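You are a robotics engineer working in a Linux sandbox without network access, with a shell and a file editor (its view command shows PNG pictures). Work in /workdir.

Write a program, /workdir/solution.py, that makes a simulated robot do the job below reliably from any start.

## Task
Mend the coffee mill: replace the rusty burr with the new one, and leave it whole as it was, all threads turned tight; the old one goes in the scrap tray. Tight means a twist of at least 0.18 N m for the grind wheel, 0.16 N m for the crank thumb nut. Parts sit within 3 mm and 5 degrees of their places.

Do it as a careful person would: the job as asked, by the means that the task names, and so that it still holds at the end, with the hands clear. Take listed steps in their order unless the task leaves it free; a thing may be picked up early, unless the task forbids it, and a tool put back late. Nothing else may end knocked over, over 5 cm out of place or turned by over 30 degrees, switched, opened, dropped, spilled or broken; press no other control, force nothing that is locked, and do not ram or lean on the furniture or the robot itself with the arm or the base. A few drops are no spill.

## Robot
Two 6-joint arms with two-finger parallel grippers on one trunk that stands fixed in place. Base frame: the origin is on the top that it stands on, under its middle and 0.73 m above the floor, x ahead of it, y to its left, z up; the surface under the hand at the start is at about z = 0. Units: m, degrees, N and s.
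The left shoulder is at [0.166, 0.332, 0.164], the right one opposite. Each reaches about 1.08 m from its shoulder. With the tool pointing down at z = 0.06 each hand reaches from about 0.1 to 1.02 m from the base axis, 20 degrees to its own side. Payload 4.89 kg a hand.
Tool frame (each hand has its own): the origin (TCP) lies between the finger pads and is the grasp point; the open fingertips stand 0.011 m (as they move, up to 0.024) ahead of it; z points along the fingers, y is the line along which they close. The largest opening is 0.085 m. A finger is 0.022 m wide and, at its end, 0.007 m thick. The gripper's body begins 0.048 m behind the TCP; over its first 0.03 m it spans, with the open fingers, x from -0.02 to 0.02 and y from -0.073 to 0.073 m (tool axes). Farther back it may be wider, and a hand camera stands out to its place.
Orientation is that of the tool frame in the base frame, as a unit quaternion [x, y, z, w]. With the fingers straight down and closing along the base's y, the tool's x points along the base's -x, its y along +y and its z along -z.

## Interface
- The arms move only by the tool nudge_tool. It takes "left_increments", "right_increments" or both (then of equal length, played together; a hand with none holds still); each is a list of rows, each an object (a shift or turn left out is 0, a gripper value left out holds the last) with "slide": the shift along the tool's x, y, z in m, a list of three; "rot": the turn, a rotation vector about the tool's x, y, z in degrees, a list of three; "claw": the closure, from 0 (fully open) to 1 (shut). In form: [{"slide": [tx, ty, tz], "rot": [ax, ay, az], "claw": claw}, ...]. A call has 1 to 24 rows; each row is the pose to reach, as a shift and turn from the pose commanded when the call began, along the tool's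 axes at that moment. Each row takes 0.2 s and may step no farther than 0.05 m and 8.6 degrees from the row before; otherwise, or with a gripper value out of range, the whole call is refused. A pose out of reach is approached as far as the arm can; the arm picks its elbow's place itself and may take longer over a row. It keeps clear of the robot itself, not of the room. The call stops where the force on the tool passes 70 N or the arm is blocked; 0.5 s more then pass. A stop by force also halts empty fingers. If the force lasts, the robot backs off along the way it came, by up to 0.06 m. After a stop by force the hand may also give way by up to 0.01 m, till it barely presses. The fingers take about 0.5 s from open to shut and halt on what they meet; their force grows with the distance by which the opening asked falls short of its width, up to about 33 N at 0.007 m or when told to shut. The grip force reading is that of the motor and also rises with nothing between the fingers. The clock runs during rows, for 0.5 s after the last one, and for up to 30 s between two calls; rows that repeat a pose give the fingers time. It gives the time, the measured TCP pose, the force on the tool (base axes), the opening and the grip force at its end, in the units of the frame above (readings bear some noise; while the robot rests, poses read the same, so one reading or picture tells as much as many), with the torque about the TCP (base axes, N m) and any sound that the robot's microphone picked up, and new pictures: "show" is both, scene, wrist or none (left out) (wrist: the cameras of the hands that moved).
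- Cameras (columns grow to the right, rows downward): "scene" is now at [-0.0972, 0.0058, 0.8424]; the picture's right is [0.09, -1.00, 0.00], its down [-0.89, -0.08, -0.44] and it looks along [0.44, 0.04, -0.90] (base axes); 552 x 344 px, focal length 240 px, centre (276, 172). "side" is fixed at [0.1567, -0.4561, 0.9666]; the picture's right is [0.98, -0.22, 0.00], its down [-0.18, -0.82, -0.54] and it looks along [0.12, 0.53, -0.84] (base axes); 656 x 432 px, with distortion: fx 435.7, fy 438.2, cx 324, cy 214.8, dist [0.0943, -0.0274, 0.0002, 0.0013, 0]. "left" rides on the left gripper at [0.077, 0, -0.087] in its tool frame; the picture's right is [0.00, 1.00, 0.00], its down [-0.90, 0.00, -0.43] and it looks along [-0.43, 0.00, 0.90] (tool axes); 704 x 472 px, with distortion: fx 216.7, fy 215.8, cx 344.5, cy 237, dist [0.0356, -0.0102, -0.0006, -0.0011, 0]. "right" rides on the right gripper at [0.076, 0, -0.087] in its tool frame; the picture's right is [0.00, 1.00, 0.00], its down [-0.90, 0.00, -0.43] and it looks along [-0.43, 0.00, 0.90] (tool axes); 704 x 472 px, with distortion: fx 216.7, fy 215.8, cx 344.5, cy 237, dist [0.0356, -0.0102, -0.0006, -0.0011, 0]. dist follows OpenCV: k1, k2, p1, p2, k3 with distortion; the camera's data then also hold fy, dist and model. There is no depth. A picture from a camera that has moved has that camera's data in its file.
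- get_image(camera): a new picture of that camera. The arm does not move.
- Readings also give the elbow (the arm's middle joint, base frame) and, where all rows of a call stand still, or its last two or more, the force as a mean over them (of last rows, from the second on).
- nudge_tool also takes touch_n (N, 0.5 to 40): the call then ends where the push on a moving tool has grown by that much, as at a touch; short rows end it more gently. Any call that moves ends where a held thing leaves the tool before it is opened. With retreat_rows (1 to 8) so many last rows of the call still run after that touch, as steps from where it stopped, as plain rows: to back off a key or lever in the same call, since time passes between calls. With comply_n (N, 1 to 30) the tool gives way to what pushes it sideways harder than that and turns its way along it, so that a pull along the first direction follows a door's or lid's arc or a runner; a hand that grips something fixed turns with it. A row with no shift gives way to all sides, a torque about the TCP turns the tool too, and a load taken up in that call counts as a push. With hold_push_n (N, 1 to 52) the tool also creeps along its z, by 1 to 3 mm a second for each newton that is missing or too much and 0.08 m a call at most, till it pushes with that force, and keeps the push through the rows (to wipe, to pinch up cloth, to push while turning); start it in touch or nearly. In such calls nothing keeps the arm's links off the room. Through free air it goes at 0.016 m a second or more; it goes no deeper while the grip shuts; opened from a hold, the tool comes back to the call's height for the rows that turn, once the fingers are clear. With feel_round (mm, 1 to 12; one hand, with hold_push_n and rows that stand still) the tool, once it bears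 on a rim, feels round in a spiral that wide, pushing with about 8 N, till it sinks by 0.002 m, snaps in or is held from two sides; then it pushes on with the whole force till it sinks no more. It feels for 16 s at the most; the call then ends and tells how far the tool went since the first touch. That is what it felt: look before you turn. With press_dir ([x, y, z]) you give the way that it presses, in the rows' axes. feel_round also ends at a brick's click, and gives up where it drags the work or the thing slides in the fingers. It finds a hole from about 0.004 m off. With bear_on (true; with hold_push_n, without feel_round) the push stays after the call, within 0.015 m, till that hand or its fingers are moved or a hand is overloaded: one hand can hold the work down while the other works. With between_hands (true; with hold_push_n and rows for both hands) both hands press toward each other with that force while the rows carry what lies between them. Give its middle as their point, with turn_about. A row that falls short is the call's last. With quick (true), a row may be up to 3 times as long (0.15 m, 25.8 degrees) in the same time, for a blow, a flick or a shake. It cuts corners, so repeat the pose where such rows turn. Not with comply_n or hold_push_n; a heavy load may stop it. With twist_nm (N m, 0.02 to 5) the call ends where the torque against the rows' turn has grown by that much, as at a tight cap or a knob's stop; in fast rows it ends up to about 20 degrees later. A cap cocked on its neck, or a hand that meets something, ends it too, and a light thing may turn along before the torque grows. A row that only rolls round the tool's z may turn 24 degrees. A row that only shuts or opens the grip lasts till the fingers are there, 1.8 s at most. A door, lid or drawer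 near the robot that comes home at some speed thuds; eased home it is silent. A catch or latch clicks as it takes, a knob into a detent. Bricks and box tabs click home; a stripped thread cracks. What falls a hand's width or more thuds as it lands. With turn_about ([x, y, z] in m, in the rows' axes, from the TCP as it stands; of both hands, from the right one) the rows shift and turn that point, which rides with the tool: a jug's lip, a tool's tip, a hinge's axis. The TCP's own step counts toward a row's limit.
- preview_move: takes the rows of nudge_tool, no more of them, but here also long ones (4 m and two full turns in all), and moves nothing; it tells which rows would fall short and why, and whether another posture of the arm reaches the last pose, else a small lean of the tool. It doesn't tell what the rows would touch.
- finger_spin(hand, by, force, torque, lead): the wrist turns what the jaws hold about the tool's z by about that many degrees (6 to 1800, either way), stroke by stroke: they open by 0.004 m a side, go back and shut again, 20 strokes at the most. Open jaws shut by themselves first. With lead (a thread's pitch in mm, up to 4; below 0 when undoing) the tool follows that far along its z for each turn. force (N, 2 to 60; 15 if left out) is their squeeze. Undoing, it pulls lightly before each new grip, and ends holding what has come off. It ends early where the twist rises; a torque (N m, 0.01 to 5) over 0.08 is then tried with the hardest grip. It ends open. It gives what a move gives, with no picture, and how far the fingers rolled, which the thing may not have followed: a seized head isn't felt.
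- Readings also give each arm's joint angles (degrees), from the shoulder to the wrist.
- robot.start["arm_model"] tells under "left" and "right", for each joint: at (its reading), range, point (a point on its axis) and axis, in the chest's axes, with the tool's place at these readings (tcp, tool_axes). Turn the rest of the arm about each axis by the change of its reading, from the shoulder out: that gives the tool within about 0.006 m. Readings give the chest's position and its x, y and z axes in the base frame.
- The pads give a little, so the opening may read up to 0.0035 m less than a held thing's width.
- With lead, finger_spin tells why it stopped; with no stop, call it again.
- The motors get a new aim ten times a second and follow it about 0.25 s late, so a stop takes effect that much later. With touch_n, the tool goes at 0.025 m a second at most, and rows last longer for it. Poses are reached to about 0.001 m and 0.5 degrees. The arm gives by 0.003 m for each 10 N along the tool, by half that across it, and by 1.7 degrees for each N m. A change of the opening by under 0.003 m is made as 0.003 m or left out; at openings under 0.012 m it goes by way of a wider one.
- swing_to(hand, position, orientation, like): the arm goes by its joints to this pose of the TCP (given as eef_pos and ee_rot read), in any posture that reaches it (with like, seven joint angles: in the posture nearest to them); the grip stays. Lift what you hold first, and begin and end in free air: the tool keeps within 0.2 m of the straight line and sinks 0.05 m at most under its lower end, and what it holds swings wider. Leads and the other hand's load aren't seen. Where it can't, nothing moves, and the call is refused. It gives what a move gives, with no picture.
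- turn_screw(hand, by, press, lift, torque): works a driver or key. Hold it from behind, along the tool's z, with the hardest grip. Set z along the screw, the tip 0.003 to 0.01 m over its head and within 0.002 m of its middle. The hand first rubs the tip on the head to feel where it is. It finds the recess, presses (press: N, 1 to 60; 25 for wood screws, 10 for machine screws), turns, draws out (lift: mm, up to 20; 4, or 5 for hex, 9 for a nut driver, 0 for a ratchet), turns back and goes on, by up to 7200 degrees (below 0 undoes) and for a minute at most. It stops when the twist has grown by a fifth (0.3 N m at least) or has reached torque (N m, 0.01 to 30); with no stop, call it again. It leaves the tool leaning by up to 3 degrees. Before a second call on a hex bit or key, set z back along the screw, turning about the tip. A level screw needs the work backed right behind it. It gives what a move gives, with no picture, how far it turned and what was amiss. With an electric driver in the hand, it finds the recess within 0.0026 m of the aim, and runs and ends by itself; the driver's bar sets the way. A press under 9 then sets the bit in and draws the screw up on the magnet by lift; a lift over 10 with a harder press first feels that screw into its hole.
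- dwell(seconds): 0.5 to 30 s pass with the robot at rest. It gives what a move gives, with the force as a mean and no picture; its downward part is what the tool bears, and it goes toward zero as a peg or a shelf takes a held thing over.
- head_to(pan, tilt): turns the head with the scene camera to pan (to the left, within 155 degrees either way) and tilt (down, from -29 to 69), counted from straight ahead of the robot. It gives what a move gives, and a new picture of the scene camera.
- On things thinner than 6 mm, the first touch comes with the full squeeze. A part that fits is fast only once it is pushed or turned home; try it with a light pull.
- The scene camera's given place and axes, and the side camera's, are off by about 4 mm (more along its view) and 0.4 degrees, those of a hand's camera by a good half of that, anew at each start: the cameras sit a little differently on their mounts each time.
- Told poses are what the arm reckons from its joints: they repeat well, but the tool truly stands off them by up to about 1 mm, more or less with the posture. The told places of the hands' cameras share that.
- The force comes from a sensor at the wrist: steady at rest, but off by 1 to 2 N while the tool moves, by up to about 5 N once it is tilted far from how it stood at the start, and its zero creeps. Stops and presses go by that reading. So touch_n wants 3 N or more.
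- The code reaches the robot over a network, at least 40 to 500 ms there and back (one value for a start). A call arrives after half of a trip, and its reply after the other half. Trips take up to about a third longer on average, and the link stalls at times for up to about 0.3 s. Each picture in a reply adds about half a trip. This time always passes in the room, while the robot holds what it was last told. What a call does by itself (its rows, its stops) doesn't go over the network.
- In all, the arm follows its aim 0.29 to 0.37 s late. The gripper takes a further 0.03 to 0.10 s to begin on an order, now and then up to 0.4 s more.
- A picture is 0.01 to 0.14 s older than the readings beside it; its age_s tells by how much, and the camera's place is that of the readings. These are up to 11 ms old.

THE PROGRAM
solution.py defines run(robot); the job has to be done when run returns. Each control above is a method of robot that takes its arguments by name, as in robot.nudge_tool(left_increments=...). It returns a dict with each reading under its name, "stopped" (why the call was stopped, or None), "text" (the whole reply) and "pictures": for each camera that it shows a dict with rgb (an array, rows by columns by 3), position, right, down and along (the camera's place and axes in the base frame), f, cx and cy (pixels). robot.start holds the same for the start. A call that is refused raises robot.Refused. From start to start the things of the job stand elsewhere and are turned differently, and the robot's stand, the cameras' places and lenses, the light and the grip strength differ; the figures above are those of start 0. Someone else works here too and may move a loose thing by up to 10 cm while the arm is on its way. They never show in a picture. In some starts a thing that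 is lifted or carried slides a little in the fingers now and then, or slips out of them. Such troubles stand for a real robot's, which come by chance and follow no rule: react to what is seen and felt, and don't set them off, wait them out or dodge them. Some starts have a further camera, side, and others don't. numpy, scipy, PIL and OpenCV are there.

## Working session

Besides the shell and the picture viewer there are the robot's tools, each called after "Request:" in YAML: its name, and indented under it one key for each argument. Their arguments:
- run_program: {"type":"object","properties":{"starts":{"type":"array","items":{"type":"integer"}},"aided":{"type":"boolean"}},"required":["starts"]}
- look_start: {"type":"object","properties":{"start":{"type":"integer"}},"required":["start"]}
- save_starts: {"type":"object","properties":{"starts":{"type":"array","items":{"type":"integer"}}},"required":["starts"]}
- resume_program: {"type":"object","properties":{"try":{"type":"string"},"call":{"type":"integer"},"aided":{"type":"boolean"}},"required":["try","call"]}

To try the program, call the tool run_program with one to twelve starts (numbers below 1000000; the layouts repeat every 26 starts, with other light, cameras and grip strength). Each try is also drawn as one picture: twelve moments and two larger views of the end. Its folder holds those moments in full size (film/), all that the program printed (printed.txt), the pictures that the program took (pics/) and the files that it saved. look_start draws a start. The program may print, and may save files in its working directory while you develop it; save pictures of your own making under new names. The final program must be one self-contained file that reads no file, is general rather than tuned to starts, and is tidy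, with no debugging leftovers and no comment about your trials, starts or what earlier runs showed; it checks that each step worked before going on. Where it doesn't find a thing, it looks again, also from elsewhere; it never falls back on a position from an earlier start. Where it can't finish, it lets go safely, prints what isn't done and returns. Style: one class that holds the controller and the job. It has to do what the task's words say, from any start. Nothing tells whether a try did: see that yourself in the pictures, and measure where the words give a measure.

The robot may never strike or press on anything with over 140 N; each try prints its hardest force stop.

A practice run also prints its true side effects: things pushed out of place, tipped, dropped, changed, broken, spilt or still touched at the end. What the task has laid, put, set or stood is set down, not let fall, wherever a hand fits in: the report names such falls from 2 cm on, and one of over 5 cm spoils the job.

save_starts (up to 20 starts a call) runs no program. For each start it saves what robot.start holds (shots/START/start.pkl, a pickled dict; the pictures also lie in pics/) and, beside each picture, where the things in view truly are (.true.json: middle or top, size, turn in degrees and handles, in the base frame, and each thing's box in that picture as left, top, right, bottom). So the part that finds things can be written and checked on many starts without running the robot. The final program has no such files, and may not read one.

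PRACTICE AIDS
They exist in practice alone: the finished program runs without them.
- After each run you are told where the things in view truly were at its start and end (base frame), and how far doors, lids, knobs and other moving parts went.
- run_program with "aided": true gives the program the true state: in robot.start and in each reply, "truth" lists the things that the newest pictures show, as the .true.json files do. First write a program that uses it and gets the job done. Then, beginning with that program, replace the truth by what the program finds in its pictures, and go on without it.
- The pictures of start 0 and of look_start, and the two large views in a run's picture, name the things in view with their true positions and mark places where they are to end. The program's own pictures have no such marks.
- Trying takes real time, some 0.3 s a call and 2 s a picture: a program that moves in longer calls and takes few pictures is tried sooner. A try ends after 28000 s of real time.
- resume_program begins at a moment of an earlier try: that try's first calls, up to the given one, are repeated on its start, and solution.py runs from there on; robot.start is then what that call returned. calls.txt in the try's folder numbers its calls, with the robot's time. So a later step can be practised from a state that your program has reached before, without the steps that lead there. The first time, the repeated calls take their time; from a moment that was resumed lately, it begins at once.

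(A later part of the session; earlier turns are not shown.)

```bash
cd /workdir; sed -n 420,900p dev/v4/sol.py
```

```text
    grid = square_grid(np.array([0.12, 0.0]), 0.33, 0.004)
    copper = sum(shows(view, 'copper', grid, 0.06) & in_sight(view, grid, 0.06) for view in views)
    return grid.reshape(-1, 2)[cv2.GaussianBlur(copper.astype(np.float32), (0, 0), 6).argmax()]


def topmost_part(view, centre, rim):
    """The uppermost part on the shaft, seen from straight above; None for the bare shaft."""
    def share(colour, radii, z):
        return shows(view, colour, polar_grid(centre, radii), z).mean()

    def has_rim(name):
        part = PARTS[name]
        return ring_score(view, centre, part.seat + part.rim[0], part.rim[1]) > 0.55

    if rim == PLATE_RIM:
        if share('copper', (0.013, 0.016), 0.12) > 0.5:
            return 'rusty burr'
        return 'new burr' if has_rim('new burr') else None
    if find_bar(view, centre, *BARS['crank']) is not None:
        return 'thumb nut' if share('brass', (0.008, 0.010), 0.2) > 0.4 else 'crank'
    if np.median(sample(view, view.tones, polar_grid(centre, (0.0145, 0.016)), 0.172)[..., 0]) < -0.8:
        return 'hopper'
    return 'collar' if has_rim('collar') else 'wheel'


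def floor_under(view, xy):
    """Height of what a small part lies on: a tray's floor or the table."""
    around = polar_grid(xy, (0.026, 0.030))
    return TRAY_FLOOR * any(shows(view, colour, around, 0).mean() > 0.4 for colour in ('blue', 'red'))


def contour(sight, name, place):
    """The part's edges that the eye sees: their cells on the sight's grid, and their weights to match its edges."""
    shape = MESHES[name]
    facing = (shape.normals * ((sight.eye - place.origin) @ place.axes - shape.ends.mean(0))).sum(-1) > 0
    rays = placed(shape.ends[:, np.where(shape.sharp, facing.any(0), facing[0] != facing[1])], place) - sight.eye
    ends = sight.eye[:2] + rays[..., :2] * (sight.z - sight.eye[2]) / rays[..., 2:]
    ways = (ends[1] - ends[0]) @ [1, 1j] / (2 * math.pi * shape.size) + 1e-9
    return (ends.mean(0) - sight.corner) / sight.step, -ways ** 2 / abs(ways)


def agreement(sights, name, place):
    """How much of the part's contours is seen, and how long they are, both in rounds of the part."""
    seen = length = 0
    for sight in sights:
        cells, weights = contour(sight, name, place)
        edges = cv2.remap(sight.edges, cells[None, :, ::-1].astype(np.float32), None, cv2.INTER_LINEAR)[0]
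        seen, length = seen + edges[:, 0] @ weights.real + edges[:, 1] @ weights.imag, length + abs(weights).sum()
    return seen / len(sights), length / len(sights)


def merit(seen, length):
    return seen - 0.42 * length


def resting_fits(sights, name, rests, floor, allowed):
    """For each way to lie on the floor, the merit and the place of the best fit with its middle in an allowed cell."""
    size, (_, _, corner, step, _) = MESHES[name].size, sights[0]
    reach, middle = math.ceil(1.7 * size / step), len(allowed) // 2
    for lean, tilt in rests:
        for yaw in np.arange(0, 360, 130 * step / size) if name == 'crank' or 0 < tilt < 170 else [0]:
            place = resting(name, corner + middle * step, floor, frame(yaw, lean, tilt))
            score = 0
            for sight in sights:
                cells, weights = contour(sight, name, place)
                pattern = np.zeros((2 * reach + 1,) * 2, np.complex64)
                np.add.at(pattern, tuple(np.clip(np.rint(cells).astype(int) - middle, -reach, reach).T + reach), weights)
                score = score + merit(allowed * match(sight.edges, pattern), abs(weights).sum()) / len(sights)
            yield score.max(), resting(name, corner + step * np.argwhere(score == score.max())[0], floor, place.axes)


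def free_fit(sights, name, place):
    """The place near this one that fits best if the part may lean and lie at any height."""
    shape = MESHES[name]

    def moved(x):
        axes = Rotation.from_rotvec(x[3:]).as_matrix() @ place.axes
        return Place(placed(shape.middle, place) + x[:3] - axes @ shape.middle, axes)

    x, scales = np.zeros(6), np.diag([0.001, 0.001, 0.003, *[0.0012 / shape.size] * 3])
    for blur in (2.5, 1.2, 0.3):
        soft = [sight._replace(edges=cv2.GaussianBlur(sight.edges, (0, 0), blur)) for sight in sights]
        x = minimize(lambda x: -np.divide(*agreement(soft, name, moved(x))), x, method='Nelder-Mead',
                     options={'initial_simplex': np.r_[[x], x + (0.5 + blur) * scales], 'maxfev': 250}).x
    return moved(x)


def best_place(views, name, centre, half, floor, others, expected):
    """The place near the centre whose contours fit the views best, with what is seen of them and their length.

    The part's middle keeps out of the other things' columns; an axis like the expected one wins a tie."""
    size = MESHES[name].size
    step, z = min(max(size / 20, half / 100), 0.0015), floor + 0.7 * min(size, 0.03)
    grid = square_grid(centre, step * math.ceil((half + 1.7 * size) / step), step)
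    sights = [Sight(view.origin, edge_map(view, grid, z, 0.06) * in_sight(view, grid, z)[..., None], grid[0, 0], step, z)
              for view in views]
    tint = np.median([shows(view, PARTS[name].colour, grid, z) for view in views], 0).astype(np.float32)
    allowed = (distance(grid, centre) <= half) & (cv2.GaussianBlur(tint, (0, 0), 0.5 * size / step) > 2 * PARTS[name].fill)
    for x, y, radius, top in others[distance(others[:, :2], centre) < half + others[:, 2]]:
        allowed &= (distance(grid, (x, y)) >= radius) | (top < floor + 0.008)
    rests = PARTS[name].rests + ([(0, 35)] if floor > TRAY_TOP else [])
    score, place = max(resting_fits(sights, name, rests, floor, allowed),
                       key=lambda fit: fit[0] + 0.01 * fit[1].axes[:, 2] @ expected)
    if floor > TRAY_TOP or place.axes[:, 2] @ expected < 0.99 or score < 0.2:
        free = free_fit(sights, name, place)
        apart = free.axes[:, 2] @ place.axes[:, 2] < 0.985 or abs(floor_of(name, free) - floor) > 0.003
        if floor > TRAY_TOP or (apart and merit(*agreement(sights, name, free)) > score + 0.12):
            place = free
    return place, agreement(sights, name, place)


def colour_share(view, name, place):
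    """How much of the part's inner area shows its colour."""
    shape = MESHES[name]
    points = shape.points[shape.points[:, 2] < 0.0105] if name == 'crank' else 0.8 * shape.points + 0.2 * shape.middle
    points = placed(points, place)
    return shows(view, PARTS[name].colour, points[None, :, :2], points[None, :, 2]).mean()


def refined(view, name, place):
    """The exact place of a part that is seen closely from about its axis."""
    view = view._replace(origin=(view.origin - place.origin) @ place.axes, axes=place.axes.T @ view.axes)
    (height, radius), xy, yaw = PARTS[name].rim, np.zeros(2), 0.0
    middle, found, points = fit_circle(view, xy, height, radius, 0.002)
    if abs(found - radius) < 0.0005 + 0.03 * radius and len(points) > 0.5 * len(ROUND):
        xy = middle
    if name == 'collar':
        yaw = square_hole_yaw(view, xy, height)
    if name == 'crank':
        yaw = find_bar(view, xy, 0.009, 0.030, 0.055) or yaw
    if name == 'hopper':
        xy = fit_circle(view, xy, 0.060, 0.011, 0.0015)[0]
        yaw = find_bar(view, xy, 0.058, 0.024, 0.044) or yaw
    return Place(placed(np.r_[xy, 0], place), place.axes @ frame(yaw))


class MillMender:
    """The right hand strips and rebuilds the mill; the left one takes the rusty burr to the scrap tray."""

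    def __init__(self, robot):
        self.robot = robot
        self.state = robot.start
        chest = np.array(robot.start['chest position'])
        self.base = {hand: chest[:2] + robot.start['arm_model'][hand]['point'][0][:2] for hand in SIDE}
        self.aim = {hand: self.measured(hand) for hand in SIDE}
        self.load = dict.fromkeys(SIDE)
        self.wood = {}
        self.mounting = {hand: np.zeros(6) for hand in SIDE}
        self.table = square_grid(np.array([0.4, 0.0]), 0.8, CELL)
        self.bare_room = self.table_room = None
        self.mill = self.mill_yaw = self.mill_view = None
        self.top = STACK[-1]
        self.hopper_turn = 0.0
        self.loose = {}
        self.lost = {}
        self.misses = []
        self.chance = np.random.default_rng(0)

    # ---------------------------------------------------------------- arms

    def measured(self, hand):
        return Place(np.array(self.state[hand + '_eef_pos']), Rotation.from_quat(self.state[hand + '_ee_rot']).as_matrix())

    def wrist(self, hand):
        return self.state[hand + '_joint angles'][6]

    def pose(self, hand):
        """The commanded pose; its yaw counts the wrist's turns."""
        yaw, lean, tilt = Rotation.from_matrix(self.aim[hand].axes @ DOWN).as_euler('ZXY', degrees=True)
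        rough = SIDE[hand] * (self.state[hand + '_joint angles'][0] - self.wrist(hand))
        return np.r_[self.aim[hand].origin, rough + wrap(yaw - rough), lean, tilt]

    def heading(self, hand, xy):
        """The direction of the arm with its wrist over this point: the yaw in the middle of the wrist's range."""
        reach = xy[:2] - self.base[hand]
        skew = math.degrees(math.asin(min(WRIST_OFFSET / np.linalg.norm(reach), 0.9)))
        return bearing(reach) - SIDE[hand] * skew

    def nearest_yaw(self, hand, xy, yaw, period=360):
        """Of the yaws that the period makes alike, the one nearest to the middle of the wrist's range."""
        middle = self.heading(hand, xy)
        return middle + wrap(yaw - middle, period)

    def outward(self, hand, xy):
        """The yaw that points away from the nearer of the two arms."""
        base = min(self.base.values(), key=lambda base: distance(base, xy))
        middle = self.heading(hand, xy)
        return middle + np.clip(wrap(bearing(xy - base) - middle), -140, 140)

    def yaws_around(self, hand, xy):
        """Yaws all round, beginning with the one that points away from the robot."""
        turns = sorted(range(-165, 181, 15), key=abs)
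        return [self.nearest_yaw(hand, xy, self.outward(hand, xy) + turn) for turn in turns]

    def rows(self, hand, poses):
        """The poses as shifts and turns from the commanded one; the turns go on past half a turn."""
        start, axes = self.aim[hand]
        rows, last = [], np.zeros(3)
        for pose in poses:
            turn = Rotation.from_matrix(axes.T @ tool_axes(pose)).as_rotvec(degrees=True)
            last = turn * (1 - 360 / np.linalg.norm(turn)) if distance(turn, last) > 180 else turn
            rows.append({'slide': ((pose[:3] - start) @ axes).tolist(), 'rot': last.tolist()})
        return rows

    def nudge(self, hand, rows, **options):
        """Plays the rows and keeps track of the commanded pose. Tells whether they ran through."""
        start, axes = self.aim[hand]
        way = axes @ rows[-1].get('slide', np.zeros(3))
        self.state = self.robot.nudge_tool(**{hand + '_increments': rows}, **options)
        if not self.state['stopped'] and 'out of reach' not in self.state['text']:
            turn = Rotation.from_rotvec(rows[-1].get('rot', np.zeros(3)), degrees=True)
            self.aim[hand] = Place(start + way, axes @ turn.as_matrix())
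            return True
        position, axes = self.measured(hand)
        if "row's line" in self.state['text'] and way @ way > 1e-10:
            position = start + way * (way @ (position - start)) / (way @ way)
        self.aim[hand] = Place(position, axes)
        return False

    def move(self, hand, *goals, step=0.04, opening=None, **options):
        """Moves through these poses in straight lines. Tells whether the hand got to the last."""
        poses = [self.pose(hand)]
        for goal in goals:
            change = goal - poses[-1]
            count = max(1, math.ceil(np.linalg.norm(change[:3]) / step), math.ceil(abs(change[3:]).sum() / 8.3))
            poses += list(np.linspace(poses[-1], goal, count + 1)[1:])
        for first in range(1, len(poses), 21):
            rows = self.rows(hand, poses[first:first + 21])
            if opening is not None:
                rows[0]['claw'] = 1 - opening / FULL_OPENING
            if not self.nudge(hand, rows, **options):
                return False
        return True

    def rise(self, hand, height, **options):
        return self.move(hand, shifted(self.pose(hand), height * UP), **options)

    def roll(self, hand, degrees, sink=0.0, rate=23.5, **options):
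        """Turns the tool about its own axis; positive is clockwise from above."""
        count = max(1, math.ceil(abs(degrees) / rate))
        for first in range(0, count, 24):
            shares = np.arange(1, min(24, count - first) + 1) / count
            if not self.nudge(hand, [{'slide': [0, 0, sink * f], 'rot': [0, 0, degrees * f]} for f in shares], **options):
                return False
        return True

    def jaws(self, hand, opening):
        self.nudge(hand, [{'claw': 1 - min(opening / FULL_OPENING, 1)}])

    def settle(self, hand):
        """In free air, draws the tracked pose toward the measured one, so that no error builds up."""
        (aimed, aimed_axes), (position, axes) = self.aim[hand], self.measured(hand)
        error = Rotation.from_matrix(aimed_axes.T @ axes).as_rotvec()
        self.aim[hand] = Place(aimed + 0.4 * (position - aimed), aimed_axes @ Rotation.from_rotvec(0.4 * error).as_matrix())

    def arc(self, hand, start, goal):
        """Poses from start to goal, with the wrist going round the arm's base."""
        ends = []
        for pose in (start, goal):
            reach = pose[:2] - WRIST_BEHIND * tool_axes(pose)[:2, 2] - self.base[hand]
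            ends.append(np.r_[np.linalg.norm(reach), bearing(reach), pose[2:]])
        count = math.ceil(max(distance(start[:3], goal[:3]) / 0.034, abs(goal - start)[3:].sum() / 7.5, 1))
        poses = np.linspace(*ends, count + 1)
        for pose in poses:
            pose[:2] = self.base[hand] + pose[0] * along(pose[1]) + WRIST_BEHIND * tool_axes(pose)[:2, 2]
        return poses

    def route(self, hand, goal, opening=0.06):
        """Poses that cross to above the goal, each as low as is clear, or else where it is most nearly so."""
        poses, things = self.arc(hand, self.pose(hand), goal), self.obstacles()
        if self.load[hand]:
            poses[1:-1, 2] = 0
        for pose in poses:
            low = max(pose[2], TRAY_TOP + 0.015 - self.underside(hand, pose), 0.32 * (self.mill_yaw is None))
            best = -math.inf, low
            for pose[2] in np.arange(low, max(low, 0.34) + 0.001, 0.02):
                best = max(best, (round(self.clearance(hand, pose, things, opening), 3), pose[2]))
                if best[0] >= 0.014:
                    break
            pose[2] = best[1]
        poses[:, 2] = maximum_filter1d(poses[:, 2], 3)
        return poses

    def travel(self, hand, goal, opening=None):
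        """Goes up, across and down. Tells whether the hand got there."""
        poses = self.route(hand, goal, max(opening or 0, self.state[hand + '_width']))
        done = poses[0][2] < self.pose(hand)[2] + 0.002 or self.move(hand, poses[0])
        done = done and self.move(hand, *poses[1:], step=0.046, opening=opening)
        done = done and (poses[-1][2] < goal[2] + 0.0005 or self.move(hand, goal, step=0.022))
        self.settle(hand)
        return done

    def rest_pose(self, hand, heading, reach, z):
        return pose_at(self.base[hand] + reach * along(heading) + WRIST_OFFSET * along(heading + SIDE[hand] * 90), z, heading)

    def swing_left(self, *headings):
        """Turns the raised left arm about its base."""
        if self.pose('left')[2] < 0.33:
            self.rise('left', 0.34 - self.pose('left')[2])
        for heading in headings:
            pose = self.rest_pose('left', heading, 0.40, 0.42)
            self.state = self.robot.swing_to(
                hand='left', position=pose[:3].tolist(), orientation=Rotation.from_matrix(tool_axes(pose)).as_quat().tolist(),
                like=[-heading, -5, 0, 85, 80, 90, 0])
            self.aim['left'] = self.measured('left')

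    # ---------------------------------------------------------------- room to move

    def seat(self, name):
        return standing(self.mill, PARTS[name].seat, self.mill_yaw + self.hopper_turn * (name == 'hopper'))

    def mounted(self):
        """The parts on the shaft, from the lowest."""
        return ['new burr', *STACK[:STACK.index(self.top) + 1]] if self.top in STACK else [self.top] * bool(self.top)

    def obstacles(self, skip=None):
        """Upright columns (x, y, radius, top) that cover the mill and the parts that no hand holds."""
        if self.mill_yaw is None:
            return np.array([KEEP_OUT])
        body = self.mill + square_grid(0, BODY_HALF - 0.007, 0.0116).reshape(-1, 2) @ frame(self.mill_yaw)[:2, :2].T
        columns = [KEEP_OUT, (*self.mill, 0.006, SHAFT_TOP), (*(self.mill + 0.078 * along(self.mill_yaw - 90)), 0.012, 0.04)]
        columns += [(*xy, 0.0085, BODY_TOP + 0.002) for xy in body]
        held = [load.name for load in self.load.values() if load]
        for name, place in [(name, self.seat(name)) for name in self.mounted()] + list(self.loose.items()):
            if name != skip and name not in held:
                columns += [(x, y, 0.003, z) for x, y, z in placed(MESHES[name].points, place)]
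        return np.array(columns)

    def room_at(self, room, xy):
        cells = np.clip(np.rint((xy - self.table[0, 0]) / CELL).astype(int), 0, len(room) - 1)
        return room[cells[..., 0], cells[..., 1]]

    def arm_balls(self, hand, pose):
        """Balls (x, y, z, radius) that cover the arm from shoulder to wrist, or None if the pose is out of range."""
        ahead = tool_axes(pose)[:, 2]
        wrist = pose[:3] - WRIST_BEHIND * ahead
        heading = self.heading(hand, wrist)
        left = np.r_[along(heading + 90), 0]
        link = np.cross(ahead, left)
        joint, offset = wrist - WRIST_LINK * link / np.linalg.norm(link), SIDE[hand] * WRIST_OFFSET * left
        shoulder = np.r_[self.base[hand], SHOULDER_HEIGHT]
        span = joint - offset - shoulder
        length = np.linalg.norm(span)
        if not 0.17 < length < 0.8 or distance(wrist[:2], self.base[hand]) < 0.26 or abs(pose[3] - heading) > WRIST_LIMIT + 8:
            return None
        part = (UPPER_ARM ** 2 - FOREARM ** 2 + length ** 2) / (2 * length)
        elbow = shoulder + (part * span + math.sqrt(UPPER_ARM ** 2 - part ** 2) * np.cross(span, left)) / length
        centres = np.r_[np.linspace(shoulder, elbow, 6) + offset, np.linspace(elbow, joint - offset, 7), [joint, wrist]]
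        return np.c_[centres, np.full(len(centres), 0.057)]

    def clearance(self, hand, pose, things, opening):
        """The least gap between the arm, hand and load at this pose and the things round them."""
        arm = self.arm_balls(hand, pose)
        if arm is None:
            return -1.0
        tool, balls = Place(pose[:3], tool_axes(pose)), hand_balls(opening)
        if self.load[hand]:
            points = placed(MESHES[self.load[hand].name].points[::3], self.load[hand].place)
            balls = np.r_[balls, np.c_[points, np.full(len(points), 0.003)]]
        balls = np.r_[np.c_[placed(balls[:, :3], tool), balls[:, 3]], arm[-3:]]
        x, under, radius = balls[:, 0], balls[:, 2] - balls[:, 3], balls[:, 3]
        tall = np.maximum(NEAR - x, self.room_at(self.table_room, balls[:, :2]) if self.mill is not None else 0) - radius
        balls = np.r_[balls, arm]
        return min((gaps(balls[:, :3], things) - balls[:, 3]).min(), under[radius > 0.015].min(),
                   np.maximum(tall, under - TALL).min(), (FAR - x - radius).min() + 0.02)

    def reaches(self, hand, pose):
        """Tells whether the arm can get to this pose without meeting the robot or the end of a joint."""
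        poses = self.route(hand, pose)
        rows = self.rows(hand, [*poses[::math.ceil(len(poses) / 8)], poses[-1], pose])
        return 'fall short' not in self.robot.preview_move(**{hand + '_increments': rows})['text']

    def easiest(self, hand, poses, opening, skip=None):
        """Of poses in order of liking, the number of the first in reach with ample room, else of the roomiest.

        None if the hand fits nowhere."""
        things, tight, refused = self.obstacles(skip), [], 0
        for number, pose in enumerate(poses):
            gap = self.clearance(hand, pose, things, opening)
            if gap > 0.001:
                gap = min(gap, self.clearance(hand, shifted(pose, max(0, 0.27 - pose[2]) * UP), things, opening) + 0.01)
            if gap > 0.008 and refused < 15:
                if self.reaches(hand, pose):
                    return number
                refused += 1
            elif gap > 0.001:
                tight.append((-min(gap, 0.008), number))
        return next((number for _, number in sorted(tight)[:15] if self.reaches(hand, poses[number])), None)

    def carried(self, hand, pose):
        """The place of the hand's load with the tool at this pose."""
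        origin, axes = self.load[hand].place
        return Place(pose[:3] + tool_axes(pose) @ origin, tool_axes(pose) @ axes)

    def underside(self, hand, pose):
        """The height of the lowest point of the fingers and the load, counted from the TCP."""
        load = self.load[hand]
        fingers = (finger_corners(load.width if load else 0) @ tool_axes(pose)[2]).min()
        return min(fingers, floor_of(load.name, self.carried(hand, pose)) - pose[2]) if load else fingers

    def hovering(self, hand, xy, z, yaw, tilt):
        """The pose at which the load's middle is over the point, and nothing of it or the fingers under z."""
        pose = pose_at((0, 0), 0, yaw, tilt)
        return shifted(pose, np.r_[xy - centre_of(self.load[hand].name, self.carried(hand, pose)), z - self.underside(hand, pose)])

    def free_spot(self, hand):
        """A pose that holds the load as upright as can be, a little above a bare place on the table."""
        load = self.load[hand]
        size = MESHES[load.name].size + 0.015 * (not load.proper)
        tilt = max(TILTS, key=lambda tilt: self.carried(hand, pose_at((0, 0), 0, 0, tilt)).axes[2, 2] - 1e-5 * abs(tilt))
        spots = self.table[::2, ::2].reshape(-1, 2)
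        bare, table = self.room_at(self.bare_room, spots), self.room_at(self.table_room, spots)
        spots, bare, table = (values[bare > size + 0.005] for values in (spots, bare, table))
        gap = np.minimum(bare - size - 0.015, table - 0.07 - size / 2)
        for x, y, radius, top in self.obstacles()[1:]:
            gap = np.minimum(gap, distance(spots, (x, y)) - radius - size - 0.01 - min(top, 0.06))
        reach = distance(spots, self.base[hand]) + 0.002 * max(tilt - 30, 0)
        score = (np.minimum(gap, 0.03) + 0.15 * np.minimum(table, 0.17)
                 - 0.06 * distance(spots, self.mill) - 0.3 * np.maximum(0, abs(reach - 0.48) - 0.1))
        poses = []
        for spot in spots[np.argsort(-score)[:500]]:
            disc = polar_grid(spot, np.linspace(0, size + 0.01, 5))
            if (in_sight(self.mill_view, disc, 0) & ~shows(self.mill_view, 'wood', disc, 0)).mean() < 0.04:
                poses += [self.hovering(hand, spot, 0.002, self.heading(hand, spot) + turn, tilt)
                          for turn in ((0,) if load.proper else (0, -45, 45, -90, 90))]
        number = self.easiest(hand, poses, load.width + 0.015)
        if number is None:
            raise RuntimeError(f'there is no room for the {load.name} on the table')
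        return shifted(poses[number], 0.018 * UP)

    # ---------------------------------------------------------------- looking

    def look(self, hand):
        picture = self.robot.get_image(camera=hand)['pictures'][hand]
        rgb = picture['rgb'].astype(np.float32)
        red, green, blue = cv2.split(np.log(cv2.GaussianBlur(rgb, (0, 0), 0.8) + 6))
        tones = cv2.merge([green, red - green, green - blue])
        if hand not in self.wood:
            scene = tones[:FINGER_ROW]
            self.wood[hand] = np.median(scene[(scene[..., 0] > 3.5) & (scene[..., 2] > 0.15)], 0)
        axes = np.array([picture['right'], picture['down'], picture['along']]).T
        lens = (picture['f'], picture['fy'], picture['cx'], picture['cy'], *picture['dist'])
        view = View(rgb, tones - self.wood[hand], np.array(picture['position']), axes, lens)
        return remounted(view, self.mounting[hand])

    @staticmethod
    def view_pose(xy, z, yaw, tilt=0.0):
        """The pose with the TCP at the height z whose camera looks down on the point past the fingers."""
        pose = pose_at(xy + (0.0008 * tilt) * along(yaw), z, yaw, tilt)
        return shifted(pose, -(tool_axes(pose) @ CAMERA) * (1, 1, 0))

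    def look_from(self, hand, pose):
        self.travel(hand, pose, opening=None if self.load[hand] else 0.06)
        return self.look(hand)

    def look_from_any(self, hand, poses):
        """The view from the first of the poses that has room, or None."""
        number = self.easiest(hand, poses, 0.06)
        return None if number is None else self.look_from(hand, poses[number])

    def look_down(self, hand, xy, z):
        """Looks down on a point from whichever side has room, at this height or higher."""
        return self.look_from_any(hand, [self.view_pose(xy, z + extra, yaw, tilt) for extra in (0, 0.05, 0.1, 0.16)
                                         for yaw in self.yaws_around(hand, xy) for tilt in (0, 30)])

    def survey(self):
        """Finds the mill and the new burr's tray, and maps the table and where it is bare. Tells whether the mill stands."""
        views, found = [], None
        for xy in ((0.42, -0.34), (0.38, 0.12), (0.24, -0.04), (0.22, -0.16), (0.22, 0.16)):
            if not found or len(views) < 3:
                views.append(self.look_from('right', self.view_pose(np.array(xy), 0.40, 0.0)))
                found = find_mill(views[-1], np.array([0.3, 0.0]), 0.4) or found
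        self.mill = found[0] if found else find_copper(views)
        bare = np.zeros(self.table.shape[:2], bool)
        table = distance(self.table, self.mill) < (0.11 if found else 0.16)
        for view in views:
            seen = in_sight(view, self.table, 0)
            wood = (seen & shows(view, 'wood', self.table, 0)).astype(np.uint8)
            bare |= cv2.morphologyEx(wood, cv2.MORPH_OPEN, np.ones((5, 5))) > 0
            for colour in ('blue', 'red'):
                tray = find_tray(view, colour, np.array([0.3, 0.0]), 0.6, 0.01)
```

```bash
cd /workdir; sed -n 900,1447p dev/v4/sol.py
```

```text
                tray = find_tray(view, colour, np.array([0.3, 0.0]), 0.6, 0.01)
                if tray is not None:
                    table |= distance(self.table, middle_of(tray)) < 0.1
                    if colour == 'blue':
                        self.loose['new burr'] = standing(middle_of(tray), TRAY_FLOOR)
        table = cv2.morphologyEx((bare | table).astype(np.uint8), cv2.MORPH_CLOSE, np.ones((9, 9)))
        self.bare_room, self.table_room = (CELL * cv2.distanceTransform(mask.astype(np.uint8), cv2.DIST_L2, 5)
                                           for mask in (bare, table))
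        return bool(found)

    def view_mill(self, hand):
        """Brings the camera straight above the mill. Returns the view and the rim by which the mill shows."""
        places = [(self.mill, 0.26), (self.mill, 0.36), (np.array([0.26, -0.1]), 0.4), (np.array([0.3, 0.1]), 0.4)]
        for _ in range(8):
            xy, z = places.pop(0)
            view = self.look_from(hand, self.view_pose(xy, z, self.outward(hand, xy)))
            found = find_mill(view, xy, 0.3 if z > 0.3 else 0.12)
            if found:
                self.mill = fit_circle(view, found[0], *found[1], 0.004, True)[0]
                if z < 0.3 and distance(self.mill, xy) < 0.012:
                    return view, found[1]
                places.insert(0, (self.mill, 0.26))
            elif not places:
                break
        raise RuntimeError('the mill is lost from sight')

    def calibrate(self, hand):
        """Finds how the hand's camera truly sits, from views of the mill's rim from several sides."""
        for _ in range(3):
            view, (z, radius) = self.view_mill(hand)
            yaw = self.outward(hand, self.mill)
            poses = [self.view_pose(self.mill, 0.33, yaw), self.view_pose(self.mill, 0.26, yaw, 30)]
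            poses += [pose_at(self.mill, 0.26, side)
                      for side in sorted((self.nearest_yaw(hand, self.mill, yaw + turn) for turn in (-120, 120)),
                                         key=lambda side: abs(side - yaw))]
            views = [view] + [self.look_from(hand, pose) for pose in poses]
            guess = np.r_[np.zeros(6), self.mill, radius]
            for reach in (0.005, 0.002):
                fits = [fit_circle(remounted(view, guess), guess[6:8], z, guess[8], reach, True) for view in views]
                guess = fit_mounting(views, [points for _, _, points in fits], z, guess)
            if all(distance(xy, guess[6:8]) < 0.0008 and len(points) > 30 for xy, _, points in fits):
                self.mounting[hand] = guess[:6]
                return
        raise RuntimeError(f'the {hand} camera cannot be calibrated on the mill')

    def measure_mill(self, hand):
        """Measures where the mill stands and how it is turned, and sees which part is on top."""
        if any(PARTS[name].seat < HOPPER_RIM[0] for name in self.lost):
            self.mill_view = self.look_from(hand, self.view_pose(self.mill, 0.26, self.outward(hand, self.mill)))
            if not find_mill(self.mill_view, self.mill, 0.011):
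                self.top = None  # A fallen burr or hopper lies askew on it.
                return
        self.mill_view, rim = self.view_mill(hand)
        self.top = topmost_part(self.mill_view, self.mill, rim)
        if self.mill_yaw is None:
            self.mill_yaw = find_bar(self.mill_view, self.mill, *BARS['crank']) or 0.0
        self.mill_yaw += wrap(body_yaw(self.mill_view, self.mill) - self.mill_yaw, 90)
        self.loose.pop(self.top, None)
        self.lost.pop(self.top, None)

    def strays(self, view, name):
        """Spots on the table where something of the part's size and colour shows that is not accounted for."""
        grid, size = square_grid(view.origin[:2], 0.36, 0.002), MESHES[name].size
        z = 0.7 * min(size, 0.03)
        odd = in_sight(view, grid, z) & (self.room_at(self.table_room, grid) > 0.012) & shows(view, PARTS[name].colour, grid, z)
        for colour in ('wood', 'blue', 'red'):
            odd &= ~shows(view, colour, grid, z)
        odd = cv2.morphologyEx(odd.astype(np.uint8), cv2.MORPH_OPEN, np.ones((2, 2)))
        odd &= cv2.dilate(distance(edge_map(view, grid, z, 0.08), 0), np.ones((7, 7))) > 0.5
        for x, y, radius, top in self.obstacles()[1:]:
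            ends = [view.origin[:2] + ((x, y) - view.origin[:2]) * (view.origin[2] - z) / (view.origin[2] - height)
                    for height in (0, min(top, view.origin[2] - 0.05))]
            cells = [np.rint((end - grid[0, 0]) / 0.002).astype(int)[::-1].tolist() for end in ends]
            cv2.line(odd, *cells, 0, round((radius + 0.003) / 0.001))
        cover = cv2.GaussianBlur(odd.astype(np.float32), (0, 0), 0.5 * size / 0.002)
        peaks = (cover == cv2.dilate(cover, np.ones((round(size / 0.001) + 9,) * 2))) & (cover > PARTS[name].fill)
        return [(xy, floor_under(view, xy)) for xy in grid[peaks]]

    def inspect(self, hand, name, xy, floors, half, expected=np.zeros(3)):
        """Looks closely at a spot from above and from both sides. Returns the part's place there, or None.

        The more often the fingers have missed there, the better it must match."""
        size = MESHES[name].size
        for _ in range(3):
            views = [self.look_down(hand, xy, floors[-1] + 0.088 + 0.5 * size)]
            if views[0] is None:
                return None
            above = self.pose(hand)
            for side in (1, -1):
                views.append(self.look_from_any(hand, [
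                    shifted(above, np.r_[side * aside * along(above[3] + 90), extra])
                    for extra, aside in ((0, 0.07), (0.05, 0.08), (0, 0.04), (0.1, 0.09), (0.16, 0.1))]))
            views = [view for view in views if view is not None]
            others = self.obstacles() if floors[0] < TRAY_TOP else np.array([[*self.mill, 0.015 * (name != 'hopper'), 1]])
            place, (seen, length) = max((best_place(views, name, xy, half, floor, others, expected) for floor in floors),
                                        key=lambda fit: merit(*fit[1]))
            centre, colour = centre_of(name, place), np.median([colour_share(view, name, place) for view in views])
            if seen / length < 0.36 or colour < 0.2:
                return None
            if distance(centre, xy) < 0.018:
                misses = sum(other == name and distance(spot, centre) < 0.03 for other, spot in self.misses)
                if seen / length + 0.5 * colour < 0.76 + 0.06 * misses:
                    return None
                return refined(views[0], name, place) if place.axes[2, 2] > 0.7 else place
            xy, half = centre, 0.02
            floors = floors if floors[0] < TRAY_TOP else [floor_of(name, place)]
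        return None

    def find(self, hand, name):
        """The place of a loose part: looks where it was left, around there, on the mill and all over the table.

        None if it is not seen, or lies in the hopper."""
        place = self.loose.pop(name, None)
        last = centre_of(name, place) if place else self.lost.pop(name, self.base[hand] + (0.2, 0.1 * SIDE[hand]))
        place = place and self.inspect(hand, name, last, [floor_of(name, place)], 0.035, place.axes[:, 2])
        around = [*(self.mill + 0.15 * along(np.arange(0, 360, 90))),
                  *(SIDE[hand] * np.array([SIDE[hand] * x, y]) for x in (0.2, 0.45) for y in (-0.45, -0.2, 0.05, 0.25))]
        tried = []
        for number, spot in enumerate([last] + sorted(around, key=lambda spot: distance(spot, last))):
            view = None if place or len(tried) > 24 else self.look_down(hand, spot, 0.26)
            for xy, floor in sorted(self.strays(view, name), key=lambda stray: distance(stray[0], last))[:4] if view else []:
                if not place and all(distance(xy, other) > 0.02 for other in tried):
                    tried.append(xy)
                    place = self.inspect(hand, name, xy, [floor], 0.02 + MESHES[name].size)
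            if not place and number == 0:
                place = self.inspect(hand, name, self.mill, PERCHES, 0.08)
        if place and self.top in STACK and distance(centre_of(name, place), self.mill) < 0.04 and floor_of(name, place) < 0.14:
            place, last = None, self.mill
        if place:
            self.loose[name] = place
        else:
            self.lost[name] = last
        return place

    def find_scrap_tray(self, guess):
        """Outline of the scrap tray's rim, seen from above it."""
        places = [(guess, 0.2), (np.array([0.3, 0.35]), 0.3), (np.array([0.35, 0.15]), 0.33)]
        for _ in range(6):
            xy, z = places.pop(0)
            yaw = self.outward('left', xy)
            view = self.look_from('left', self.view_pose(xy + 0.07 * along(yaw), z, yaw, 30))
            outline = find_tray(view, 'red', xy, 0.3, TRAY_TOP)
            if outline is not None:
                if distance(middle_of(outline), xy) < 0.03:
                    return outline
                places.insert(0, (middle_of(outline), 0.2))
            elif not places:
                break
        raise RuntimeError('the scrap tray is not found')

    # ---------------------------------------------------------------- handling

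    def bottom(self, hand):
        """The measured height of the underside of an upright load."""
        return placed(self.load[hand].place.origin, self.measured(hand))[2]

    def lower(self, hand, bottom, step=0.001, touch=5):
        """Moves an upright load straight down or up to this height. Tells whether nothing was touched."""
        return self.rise(hand, bottom - self.carried(hand, self.pose(hand)).origin[2], step=step, touch_n=touch)

    def holds(self, hand):
        """Tells whether the hand still has its load."""
        load = self.load[hand]
        if load and abs(self.state[hand + '_width'] - load.width) > 0.004:
            self.lost[load.name] = centre_of(load.name, self.carried(hand, self.pose(hand)))
            self.load[hand] = None
        return self.load[hand] is not None

    def take(self, hand, name, place, grasp):
        """Comes down on the part and shuts the fingers on it. Tells whether it is held."""
        axes = tool_axes(grasp.pose)
        near = shifted(grasp.pose, -0.022 * axes[:, 2])
        on_mill = distance(grasp.pose[:2], self.mill) < 0.03
        above = shifted(near, max(0, SHAFT_TOP + 0.036 - near[2]) * on_mill * UP)
        if not self.travel(hand, above, grasp.width + 0.015):
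            return False
        goals = [near, grasp.pose] if above[2] > near[2] else [grasp.pose]
        if self.move(hand, *goals, step=0.004, touch_n=6) or distance(self.measured(hand).origin, grasp.pose[:3]) < 0.0022:
            self.jaws(hand, 0)
            if abs(self.state[hand + '_width'] - grasp.width) < 0.003:
                held = Place((place.origin - grasp.pose[:3]) @ axes, axes.T @ place.axes)
                self.load[hand] = Load(name, self.state[hand + '_width'], grasp.proper, held)
                self.loose.pop(name, None)
                return True
        self.let_go(hand, grasp.width, above[2])
        return False

    def let_go(self, hand, width, height=0.0):
        """Opens the fingers a little wider than this, draws them back, and rises to at least this height."""
        self.jaws(hand, width + 0.013)
        self.load[hand] = None
        back = shifted(self.pose(hand), -0.03 * self.aim[hand].axes[:, 2])
        goals = [back, shifted(back, (height - back[2]) * UP)] if height > back[2] else [back]
        self.move(hand, *goals, step=0.015)
        self.settle(hand)

    def set_down(self, hand, pose):
        """Carries the load to this pose and lowers it till it rests. Tells whether it got there."""
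        load = self.load[hand]
        there = self.travel(hand, pose)
        if not self.holds(hand):
            return False
        if not there:
            raise RuntimeError(f'the way is blocked for the {load.name}')
        self.rise(hand, -0.032, step=0.002, touch_n=4)
        rests = self.holds(hand)
        if rests:
            place = self.carried(hand, pose)
            floor = TRAY_FLOOR * (self.room_at(self.bare_room, centre_of(load.name, place)) == 0)
            self.loose[load.name] = resting(load.name, centre_of(load.name, place), floor, place.axes)
        self.let_go(hand, load.width)
        return rests

    def lay_aside(self, hand):
        """Puts the load on the table, upright if the grasp allows. Tells whether it got there."""
        return self.set_down(hand, self.free_spot(hand))

    def grasps(self, hand, name, place):
        """Ways to take a loose part, in order of liking."""
        part, xy, part_yaw = PARTS[name], place.origin[:2], bearing(place.axes[:, 0])
        yaws = self.yaws_around(hand, xy) if place.axes[2, 2] > 0.7 else []
        if yaws and part.period > 90:
            yaw = self.nearest_yaw(hand, xy, part_yaw, 180)
            yaws = [yaw, self.nearest_yaw(hand, xy, yaw + 180)]
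        if name == 'crank' and is_upright(place):
            yaws = [yaw for yaw in yaws if abs(wrap(self.mill_yaw + yaw - part_yaw - self.heading(hand, self.mill))) < 150]
        yield [axial_grasp(name, place, yaw) for yaw in yaws]
        pinches = sorted(pinch_grasps(name, place), key=lambda pinch: pinch[0] + self.chance.uniform(0, 6))
        for _, grasp in pinches:
            grasp.pose[3] = self.nearest_yaw(hand, grasp.pose[:2] - WRIST_BEHIND * tool_axes(grasp.pose)[:2, 2], grasp.pose[3])
        for _, alike in itertools.groupby(pinches, key=lambda pinch: pinch[1].width):
            yield [grasp for _, grasp in alike]

    def pick_up(self, hand, name):
        """Takes a loose part whose place is known, as it lies. Tells whether it is in the hand."""
        place = self.loose[name]
        floor = floor_of(name, place)
        for grasps in self.grasps(hand, name, place):
            number = self.easiest(hand, [grasp.pose for grasp in grasps], grasps[0].width + 0.015, name) if grasps else None
            if number is not None:
                if self.take(hand, name, place, grasps[number]):
                    self.rise(hand, 0.03 if floor < TRAY_TOP else SHAFT_TOP + 0.012 - floor, step=0.015)
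                    return self.holds(hand)
                break
        self.misses.append((name, centre_of(name, place)))
        return False

    def tip_up(self, hand, name):
        """Pushes a part that lies aslant at its highest point, so that it rocks back on its base.

        Tells whether there was room for that."""
        place = self.loose[name]
        points = placed(MESHES[name].ends[0], place)
        peak, way = points[points[:, 2].argmax()], along(bearing(place.axes[:, 2]))
        stood = standing(place.origin[:2] - 0.015 * way, 0.0)
        if (gaps(placed(MESHES[name].points, stood), self.obstacles(name)).min() < 0.005
                or self.room_at(self.bare_room, stood.origin[:2]) < 0.035):
            return False
        starts = [pose_at(peak[:2] + 0.03 * way, peak[2] + 0.014, self.nearest_yaw(hand, peak, bearing(way) + turn))
                  for turn in (0, 180)]
        starts = [start for start in starts
                  if self.clearance(hand, shifted(start, np.r_[-0.07 * way, 0]), self.obstacles(name), 0.02) > 0.005]
        number = self.easiest(hand, starts, 0.02, name)
        if number is None or not self.travel(hand, starts[number], 0.02):
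            return False
        self.move(hand, shifted(starts[number], np.r_[-0.07 * way, 0]), step=0.004, touch_n=6)
        self.rise(hand, 0.03)
        self.settle(hand)
        self.loose[name] = stood
        return True

    def stand_mill_up(self, hand):
        """Takes a mill that lies on its side by the thumb nut, and raises it on to its base. Tells whether it was tried."""
        yaw, width = self.outward(hand, self.mill), PARTS['thumb nut'].grip.width
        views = [self.look_from(hand, self.view_pose(self.mill + aside * along(yaw + 90), 0.23, yaw)) for aside in (0, 0.08, -0.08)]
        place, (seen, length) = best_place(views, 'mill', self.mill, 0.08, 0.0, self.obstacles(), np.zeros(3))
        nut, lean = placed(NUT_HEIGHT * UP, place), math.acos(place.axes[2, 2])
        back = bearing(-place.axes[:, 2])
        leans = np.linspace(lean, 0, 14)
        heights = np.maximum.accumulate(NUT_HEIGHT * np.cos(leans) + BODY_HALF * np.sin(leans) - BODY_TOP * np.minimum(np.cos(leans), 0))
        heights += np.linspace(0, 0.008, len(leans))
        paths = []
        for turn, first in ((0, -30), (0, -22), (0, -12), (180, 50), (180, 30)):
            yaw = self.nearest_yaw(hand, nut, back + turn)
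            tilts = np.clip(first - np.sign(first) * np.degrees(lean - leans), -65, 72)
            poses = [pose_at(nut[:2] + aside * along(back), nut[2] + z - heights[0], yaw, tilt)
                     for aside, z, tilt in zip(np.linspace(0, 0.08, len(leans)), heights, tilts)]
            paths.append([shifted(pose, (0.009 - fingertip(width)) * tool_axes(pose)[:, 2]) for pose in poses])
        paths = [path for path in paths if self.clearance(hand, path[-1], self.obstacles(), width) > 0]
        number = self.easiest(hand, [path[0] for path in paths], width + 0.015) if merit(seen, length) > 0 else None
        if number is None:
            return False
        if self.take(hand, 'mill', place, Grasp(paths[number][0], width, False)):
            self.move(hand, *paths[number][1:], step=0.008)
            self.rise(hand, -0.03, step=0.002, touch_n=10)
            self.let_go(hand, width, 0.3)
        return True

    # ---------------------------------------------------------------- work on the shaft

    def unscrew(self, hand, again):
        """Undoes the held part stroke by stroke until it lifts off its thread.

        On a second go it may have fallen back and be caught on the thread's start, so it is first turned forward."""
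        load, pitch, turned = self.load[hand], PARTS[self.load[hand].name].pitch, 0
        if again:
            self.roll(hand, 90, pitch / 4, 6, twist_nm=0.12)
        while turned < 360 * (THREAD_TURNS + 3):
            stroke = WRIST_LIMIT + self.wrist(hand)
            self.roll(hand, -stroke, -pitch * stroke / 360)
            turned += stroke
            if again or turned > 360 * THREAD_TURNS + 60:
                before = self.pose(hand)
                if self.rise(hand, 0.006, step=0.002, touch_n=3):
                    return
                self.move(hand, before, step=0.002)
            self.jaws(hand, load.width + 0.012)
            self.roll(hand, WRIST_LIMIT - self.wrist(hand))
            self.jaws(hand, 0)
        raise RuntimeError(f'the {load.name} does not come off its thread')

    def screw_on(self, hand):
        """Runs the held part down its thread and tightens it. Tells whether it is tight."""
        width, pitch = self.load[hand].width, PARTS[self.load[hand].name].pitch
        idle = self.state[hand + '_moment'][2]
        self.rise(hand, -0.001)
        turned = 0
        while turned < 360 * (THREAD_TURNS + 3) and self.holds(hand):
            start = self.wrist(hand)
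            room = WRIST_LIMIT - start
            quick = min(room, max(0, 360 * THREAD_TURNS - 90 - turned))
            slow = room - quick
            free = quick < 1 or self.roll(hand, quick, pitch * quick / 360, 20, twist_nm=0.15)
            free = free and (slow < 1 or self.roll(hand, slow, pitch * slow / 360, 6, twist_nm=0.12))
            turned += self.wrist(hand) - start
            if not free and self.tighten(hand, idle):
                return turned > 360 * (THREAD_TURNS - 1)
            self.jaws(hand, width + 0.012)
            self.roll(hand, -WRIST_LIMIT - self.wrist(hand))
            idle = self.state[hand + '_moment'][2]
            self.jaws(hand, 0)
        return False

    def tighten(self, hand, idle):
        """Turns on in small steps, bearing down so that the mill stays put. Tells whether the twist is reached."""
        self.rise(hand, -0.0015)
        for _ in range(25):
            if self.state[hand + '_moment'][2] - idle > TIGHT:
                return True
            if self.wrist(hand) > WRIST_LIMIT + 4:
                break
            self.roll(hand, 2.5)
        self.rise(hand, 0.0015)
        return False

    def wiggle(self, hand, radius, sway):
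        """Bears lightly on the shaft and circles, so that the hole finds it."""
        self.rise(hand, -0.0012)
        centre = self.pose(hand)
        poses = [centre + np.r_[radius * min(1, i / 14) * along(i * 1080 / 22), -0.001 * i / 22,
                                sway * math.sin(i * math.pi / 11), 0, 0] for i in range(1, 23)]
        self.nudge(hand, self.rows(hand, poses + [shifted(centre, -0.001 * UP)] * 2))

    def slide_on(self, hand):
        """Slides the held part down the shaft to its seat, or to the top of its thread. Tells whether it is there."""
        part = PARTS[self.load[hand].name]
        goal = part.seat + part.pitch * THREAD_TURNS
        for attempt in range(6):
            free = self.bottom(hand) < SHOULDER - 0.003 or self.lower(hand, max(SHOULDER - 0.005, goal - 0.004))
            if free and goal < SHOULDER - 0.012:
                free = self.lower(hand, goal + 0.004, step=0.0025)
            free = free and self.lower(hand, goal - 0.004)
            if not self.holds(hand) or free:
                return False
            if self.bottom(hand) < goal + 0.002:
                return True
            self.wiggle(hand, 0.0014 + 0.0003 * attempt, 4 + attempt if part.period in (90, 360) else 0)
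        return False

    def lift_off(self, hand):
        """Draws the held part off the shaft. Tells whether it is still held."""
        width = self.load[hand].width
        for touch in (8, 12, 20):
            if self.lower(hand, SHAFT_TOP + 0.008, step=0.004, touch=touch) and self.holds(hand):
                return True
            if not self.holds(hand):
                break
        self.let_go(hand, width, MILL_TOP + 0.034)
        return False

    def take_off(self, hand, name, again=False):
        """Takes the topmost part off the mill. Tells whether it is in the hand."""
        part, place = PARTS[name], self.seat(name)
        bar = find_bar(self.mill_view, self.mill, *BARS[name]) if name in BARS else None
        if bar is not None:
            place = standing(self.mill, part.seat, bar)
            if name == 'hopper' and not again:
                self.hopper_turn = bar - self.mill_yaw
        if part.pitch:
            yaw = self.heading(hand, self.mill) - SIDE[hand] * (WRIST_LIMIT - 90 * again)
        elif part.period:
            yaw = self.nearest_yaw(hand, self.mill, bearing(place.axes[:, 0]), min(part.period, 180))
        else:
            yaw = self.outward(hand, self.mill)
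        if not self.take(hand, name, place, axial_grasp(name, place, yaw)):
            return False
        if part.pitch:
            self.unscrew(hand, again)
        return self.lift_off(hand)

    def fit(self, hand):
        """Puts the load on the shaft, and lets go of it. Tells whether it is seated and tight."""
        load = self.load[hand]
        part = PARTS[load.name]
        if part.pitch:
            yaw = self.heading(hand, self.mill) + SIDE[hand] * WRIST_LIMIT
        elif part.period:
            turn = bearing(self.seat(load.name).axes[:, 0]) - bearing((DOWN @ load.place.axes)[:, 0])
            yaw = self.nearest_yaw(hand, self.mill, turn, part.period)
        else:
            yaw = self.outward(hand, self.mill)
        there = self.travel(hand, axial_grasp(load.name, standing(self.mill, SHAFT_TOP + 0.009), yaw).pose)
        if there and self.holds(hand) and self.slide_on(hand):
            done = not part.pitch or self.screw_on(hand)
            self.lost[load.name] = self.mill
            self.let_go(hand, load.width, MILL_TOP + 0.034)
            return done
        if not self.holds(hand):
            self.let_go(hand, load.width, MILL_TOP + 0.034)
        elif not there or self.lift_off(hand):
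            self.lay_aside(hand)
        return False

    # ---------------------------------------------------------------- the job

    def gather(self, name):
        """Looks for a part that fell, and takes it down to the table if it lies on the mill."""
        for _ in range(4):
            place = self.find('right', name)
            if not place or floor_of(name, place) < BODY_TOP / 2:
                break
            if self.pick_up('right', name):
                self.lay_aside('right')
        self.measure_mill('right')

    def remove(self, name, again=False):
        """Moves the topmost part from the mill to the table. Whatever fell into the hopper comes out with it."""
        for attempt in range(6):
            if self.take_off('right', name, again or attempt > 0):
                self.lay_aside('right')
            self.measure_mill('right')
            if self.top != name:
                for fallen in [fallen for fallen in self.lost if name in (fallen, 'hopper')]:
                    self.gather(fallen)
                return
        raise RuntimeError(f'the {name} does not come off')

    def install(self, name):
        """Moves a part from the table to its seat on the mill; one that does not stand well is first stood up."""
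        emptied = False
        for _ in range(12):
            if not self.find('right', name):
                below = self.mounted()[1:]
                if emptied or not below:
                    raise RuntimeError(f'the {name} is not found')
                for other in reversed(below):
                    self.remove(other)
                for other in below:
                    self.install(other)
                emptied = True
            elif name == 'hopper' and 0.3 < self.loose[name].axes[2, 2] < 0.6 and self.tip_up('right', name):
                continue
            elif self.pick_up('right', name):
                if not self.load['right'].proper:
                    self.lay_aside('right')
                    continue
                done = self.fit('right')
                self.measure_mill('right')
                if self.top == name:
                    if done:
                        return
                    self.remove(name, True)
        raise RuntimeError(f'the {name} does not go on')

    def scrap_rusty_burr(self):
        name = 'rusty burr'
        self.travel('right', self.rest_pose('right', -20, 0.45, 0.30))
        self.swing_left(60, 0)
        tray = self.find_scrap_tray(np.array([0.25, 0.35]))
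        self.calibrate('left')
        self.measure_mill('left')
        for attempt in range(8):
            laid = False
            if (self.take_off if self.top == name else self.pick_up)('left', name):
                tray = self.find_scrap_tray(middle_of(tray))
                xy = middle_of(tray)
                laid = self.holds('left') and self.set_down('left', self.hovering('left', xy, 0.024, self.outward('left', xy), 30))
            if laid:
                self.top = None
            elif self.top == name:
                self.measure_mill('left')
            if self.top != name:
                place = self.find('left', name)
                if not place:
                    raise RuntimeError('the rusty burr is not found')
                if (laid or attempt > 3) and cv2.pointPolygonTest(tray, tuple(centre_of(name, place)), True) > 0.012:
                    self.swing_left(30, 120)
                    return
        raise RuntimeError('the rusty burr does not get into the scrap tray')

    def prepare(self):
        self.swing_left(40, 120)
        for attempt in range(4):
            if self.survey():
                break
            if attempt == 3 or not self.stand_mill_up('right'):
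                raise RuntimeError('the mill is not seen standing, and cannot be stood up')
        self.calibrate('right')
        self.measure_mill('right')

    def withdraw(self):
        """Lowers any load till it rests, opens the hands and raises them."""
        for hand in SIDE:
            if self.holds(hand):
                if distance(self.pose(hand)[:2], self.mill) > 0.02 or self.bottom(hand) > SHAFT_TOP:
                    self.rise(hand, -self.pose(hand)[2], step=0.004, touch_n=4)
                self.let_go(hand, self.load[hand].width)
            if self.pose(hand)[2] < 0.3:
                self.rise(hand, 0.32 - self.pose(hand)[2])

    def mend(self):
        steps = [('find the mill', self.prepare)]
        steps += [(f'take the {name} off', lambda name=name: self.remove(name)) for name in reversed(STACK)]
        steps += [('put the rusty burr in the scrap tray', self.scrap_rusty_burr),
                  ('measure the bare mill', lambda: self.measure_mill('right'))]
        steps += [(f'put the {name} on', lambda name=name: self.install(name)) for name in ('new burr',) + STACK]
        try:
            while steps:
                steps[0][1]()
                steps.pop(0)
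            print('The mill is mended and the rusty burr is in the scrap tray.')
        except (RuntimeError, self.robot.Refused) as trouble:
            print(f'Stopped because {trouble}. Not done: {"; ".join(text for text, _ in steps)}.')
        self.withdraw()


def run(robot):
    MillMender(robot).mend()
```

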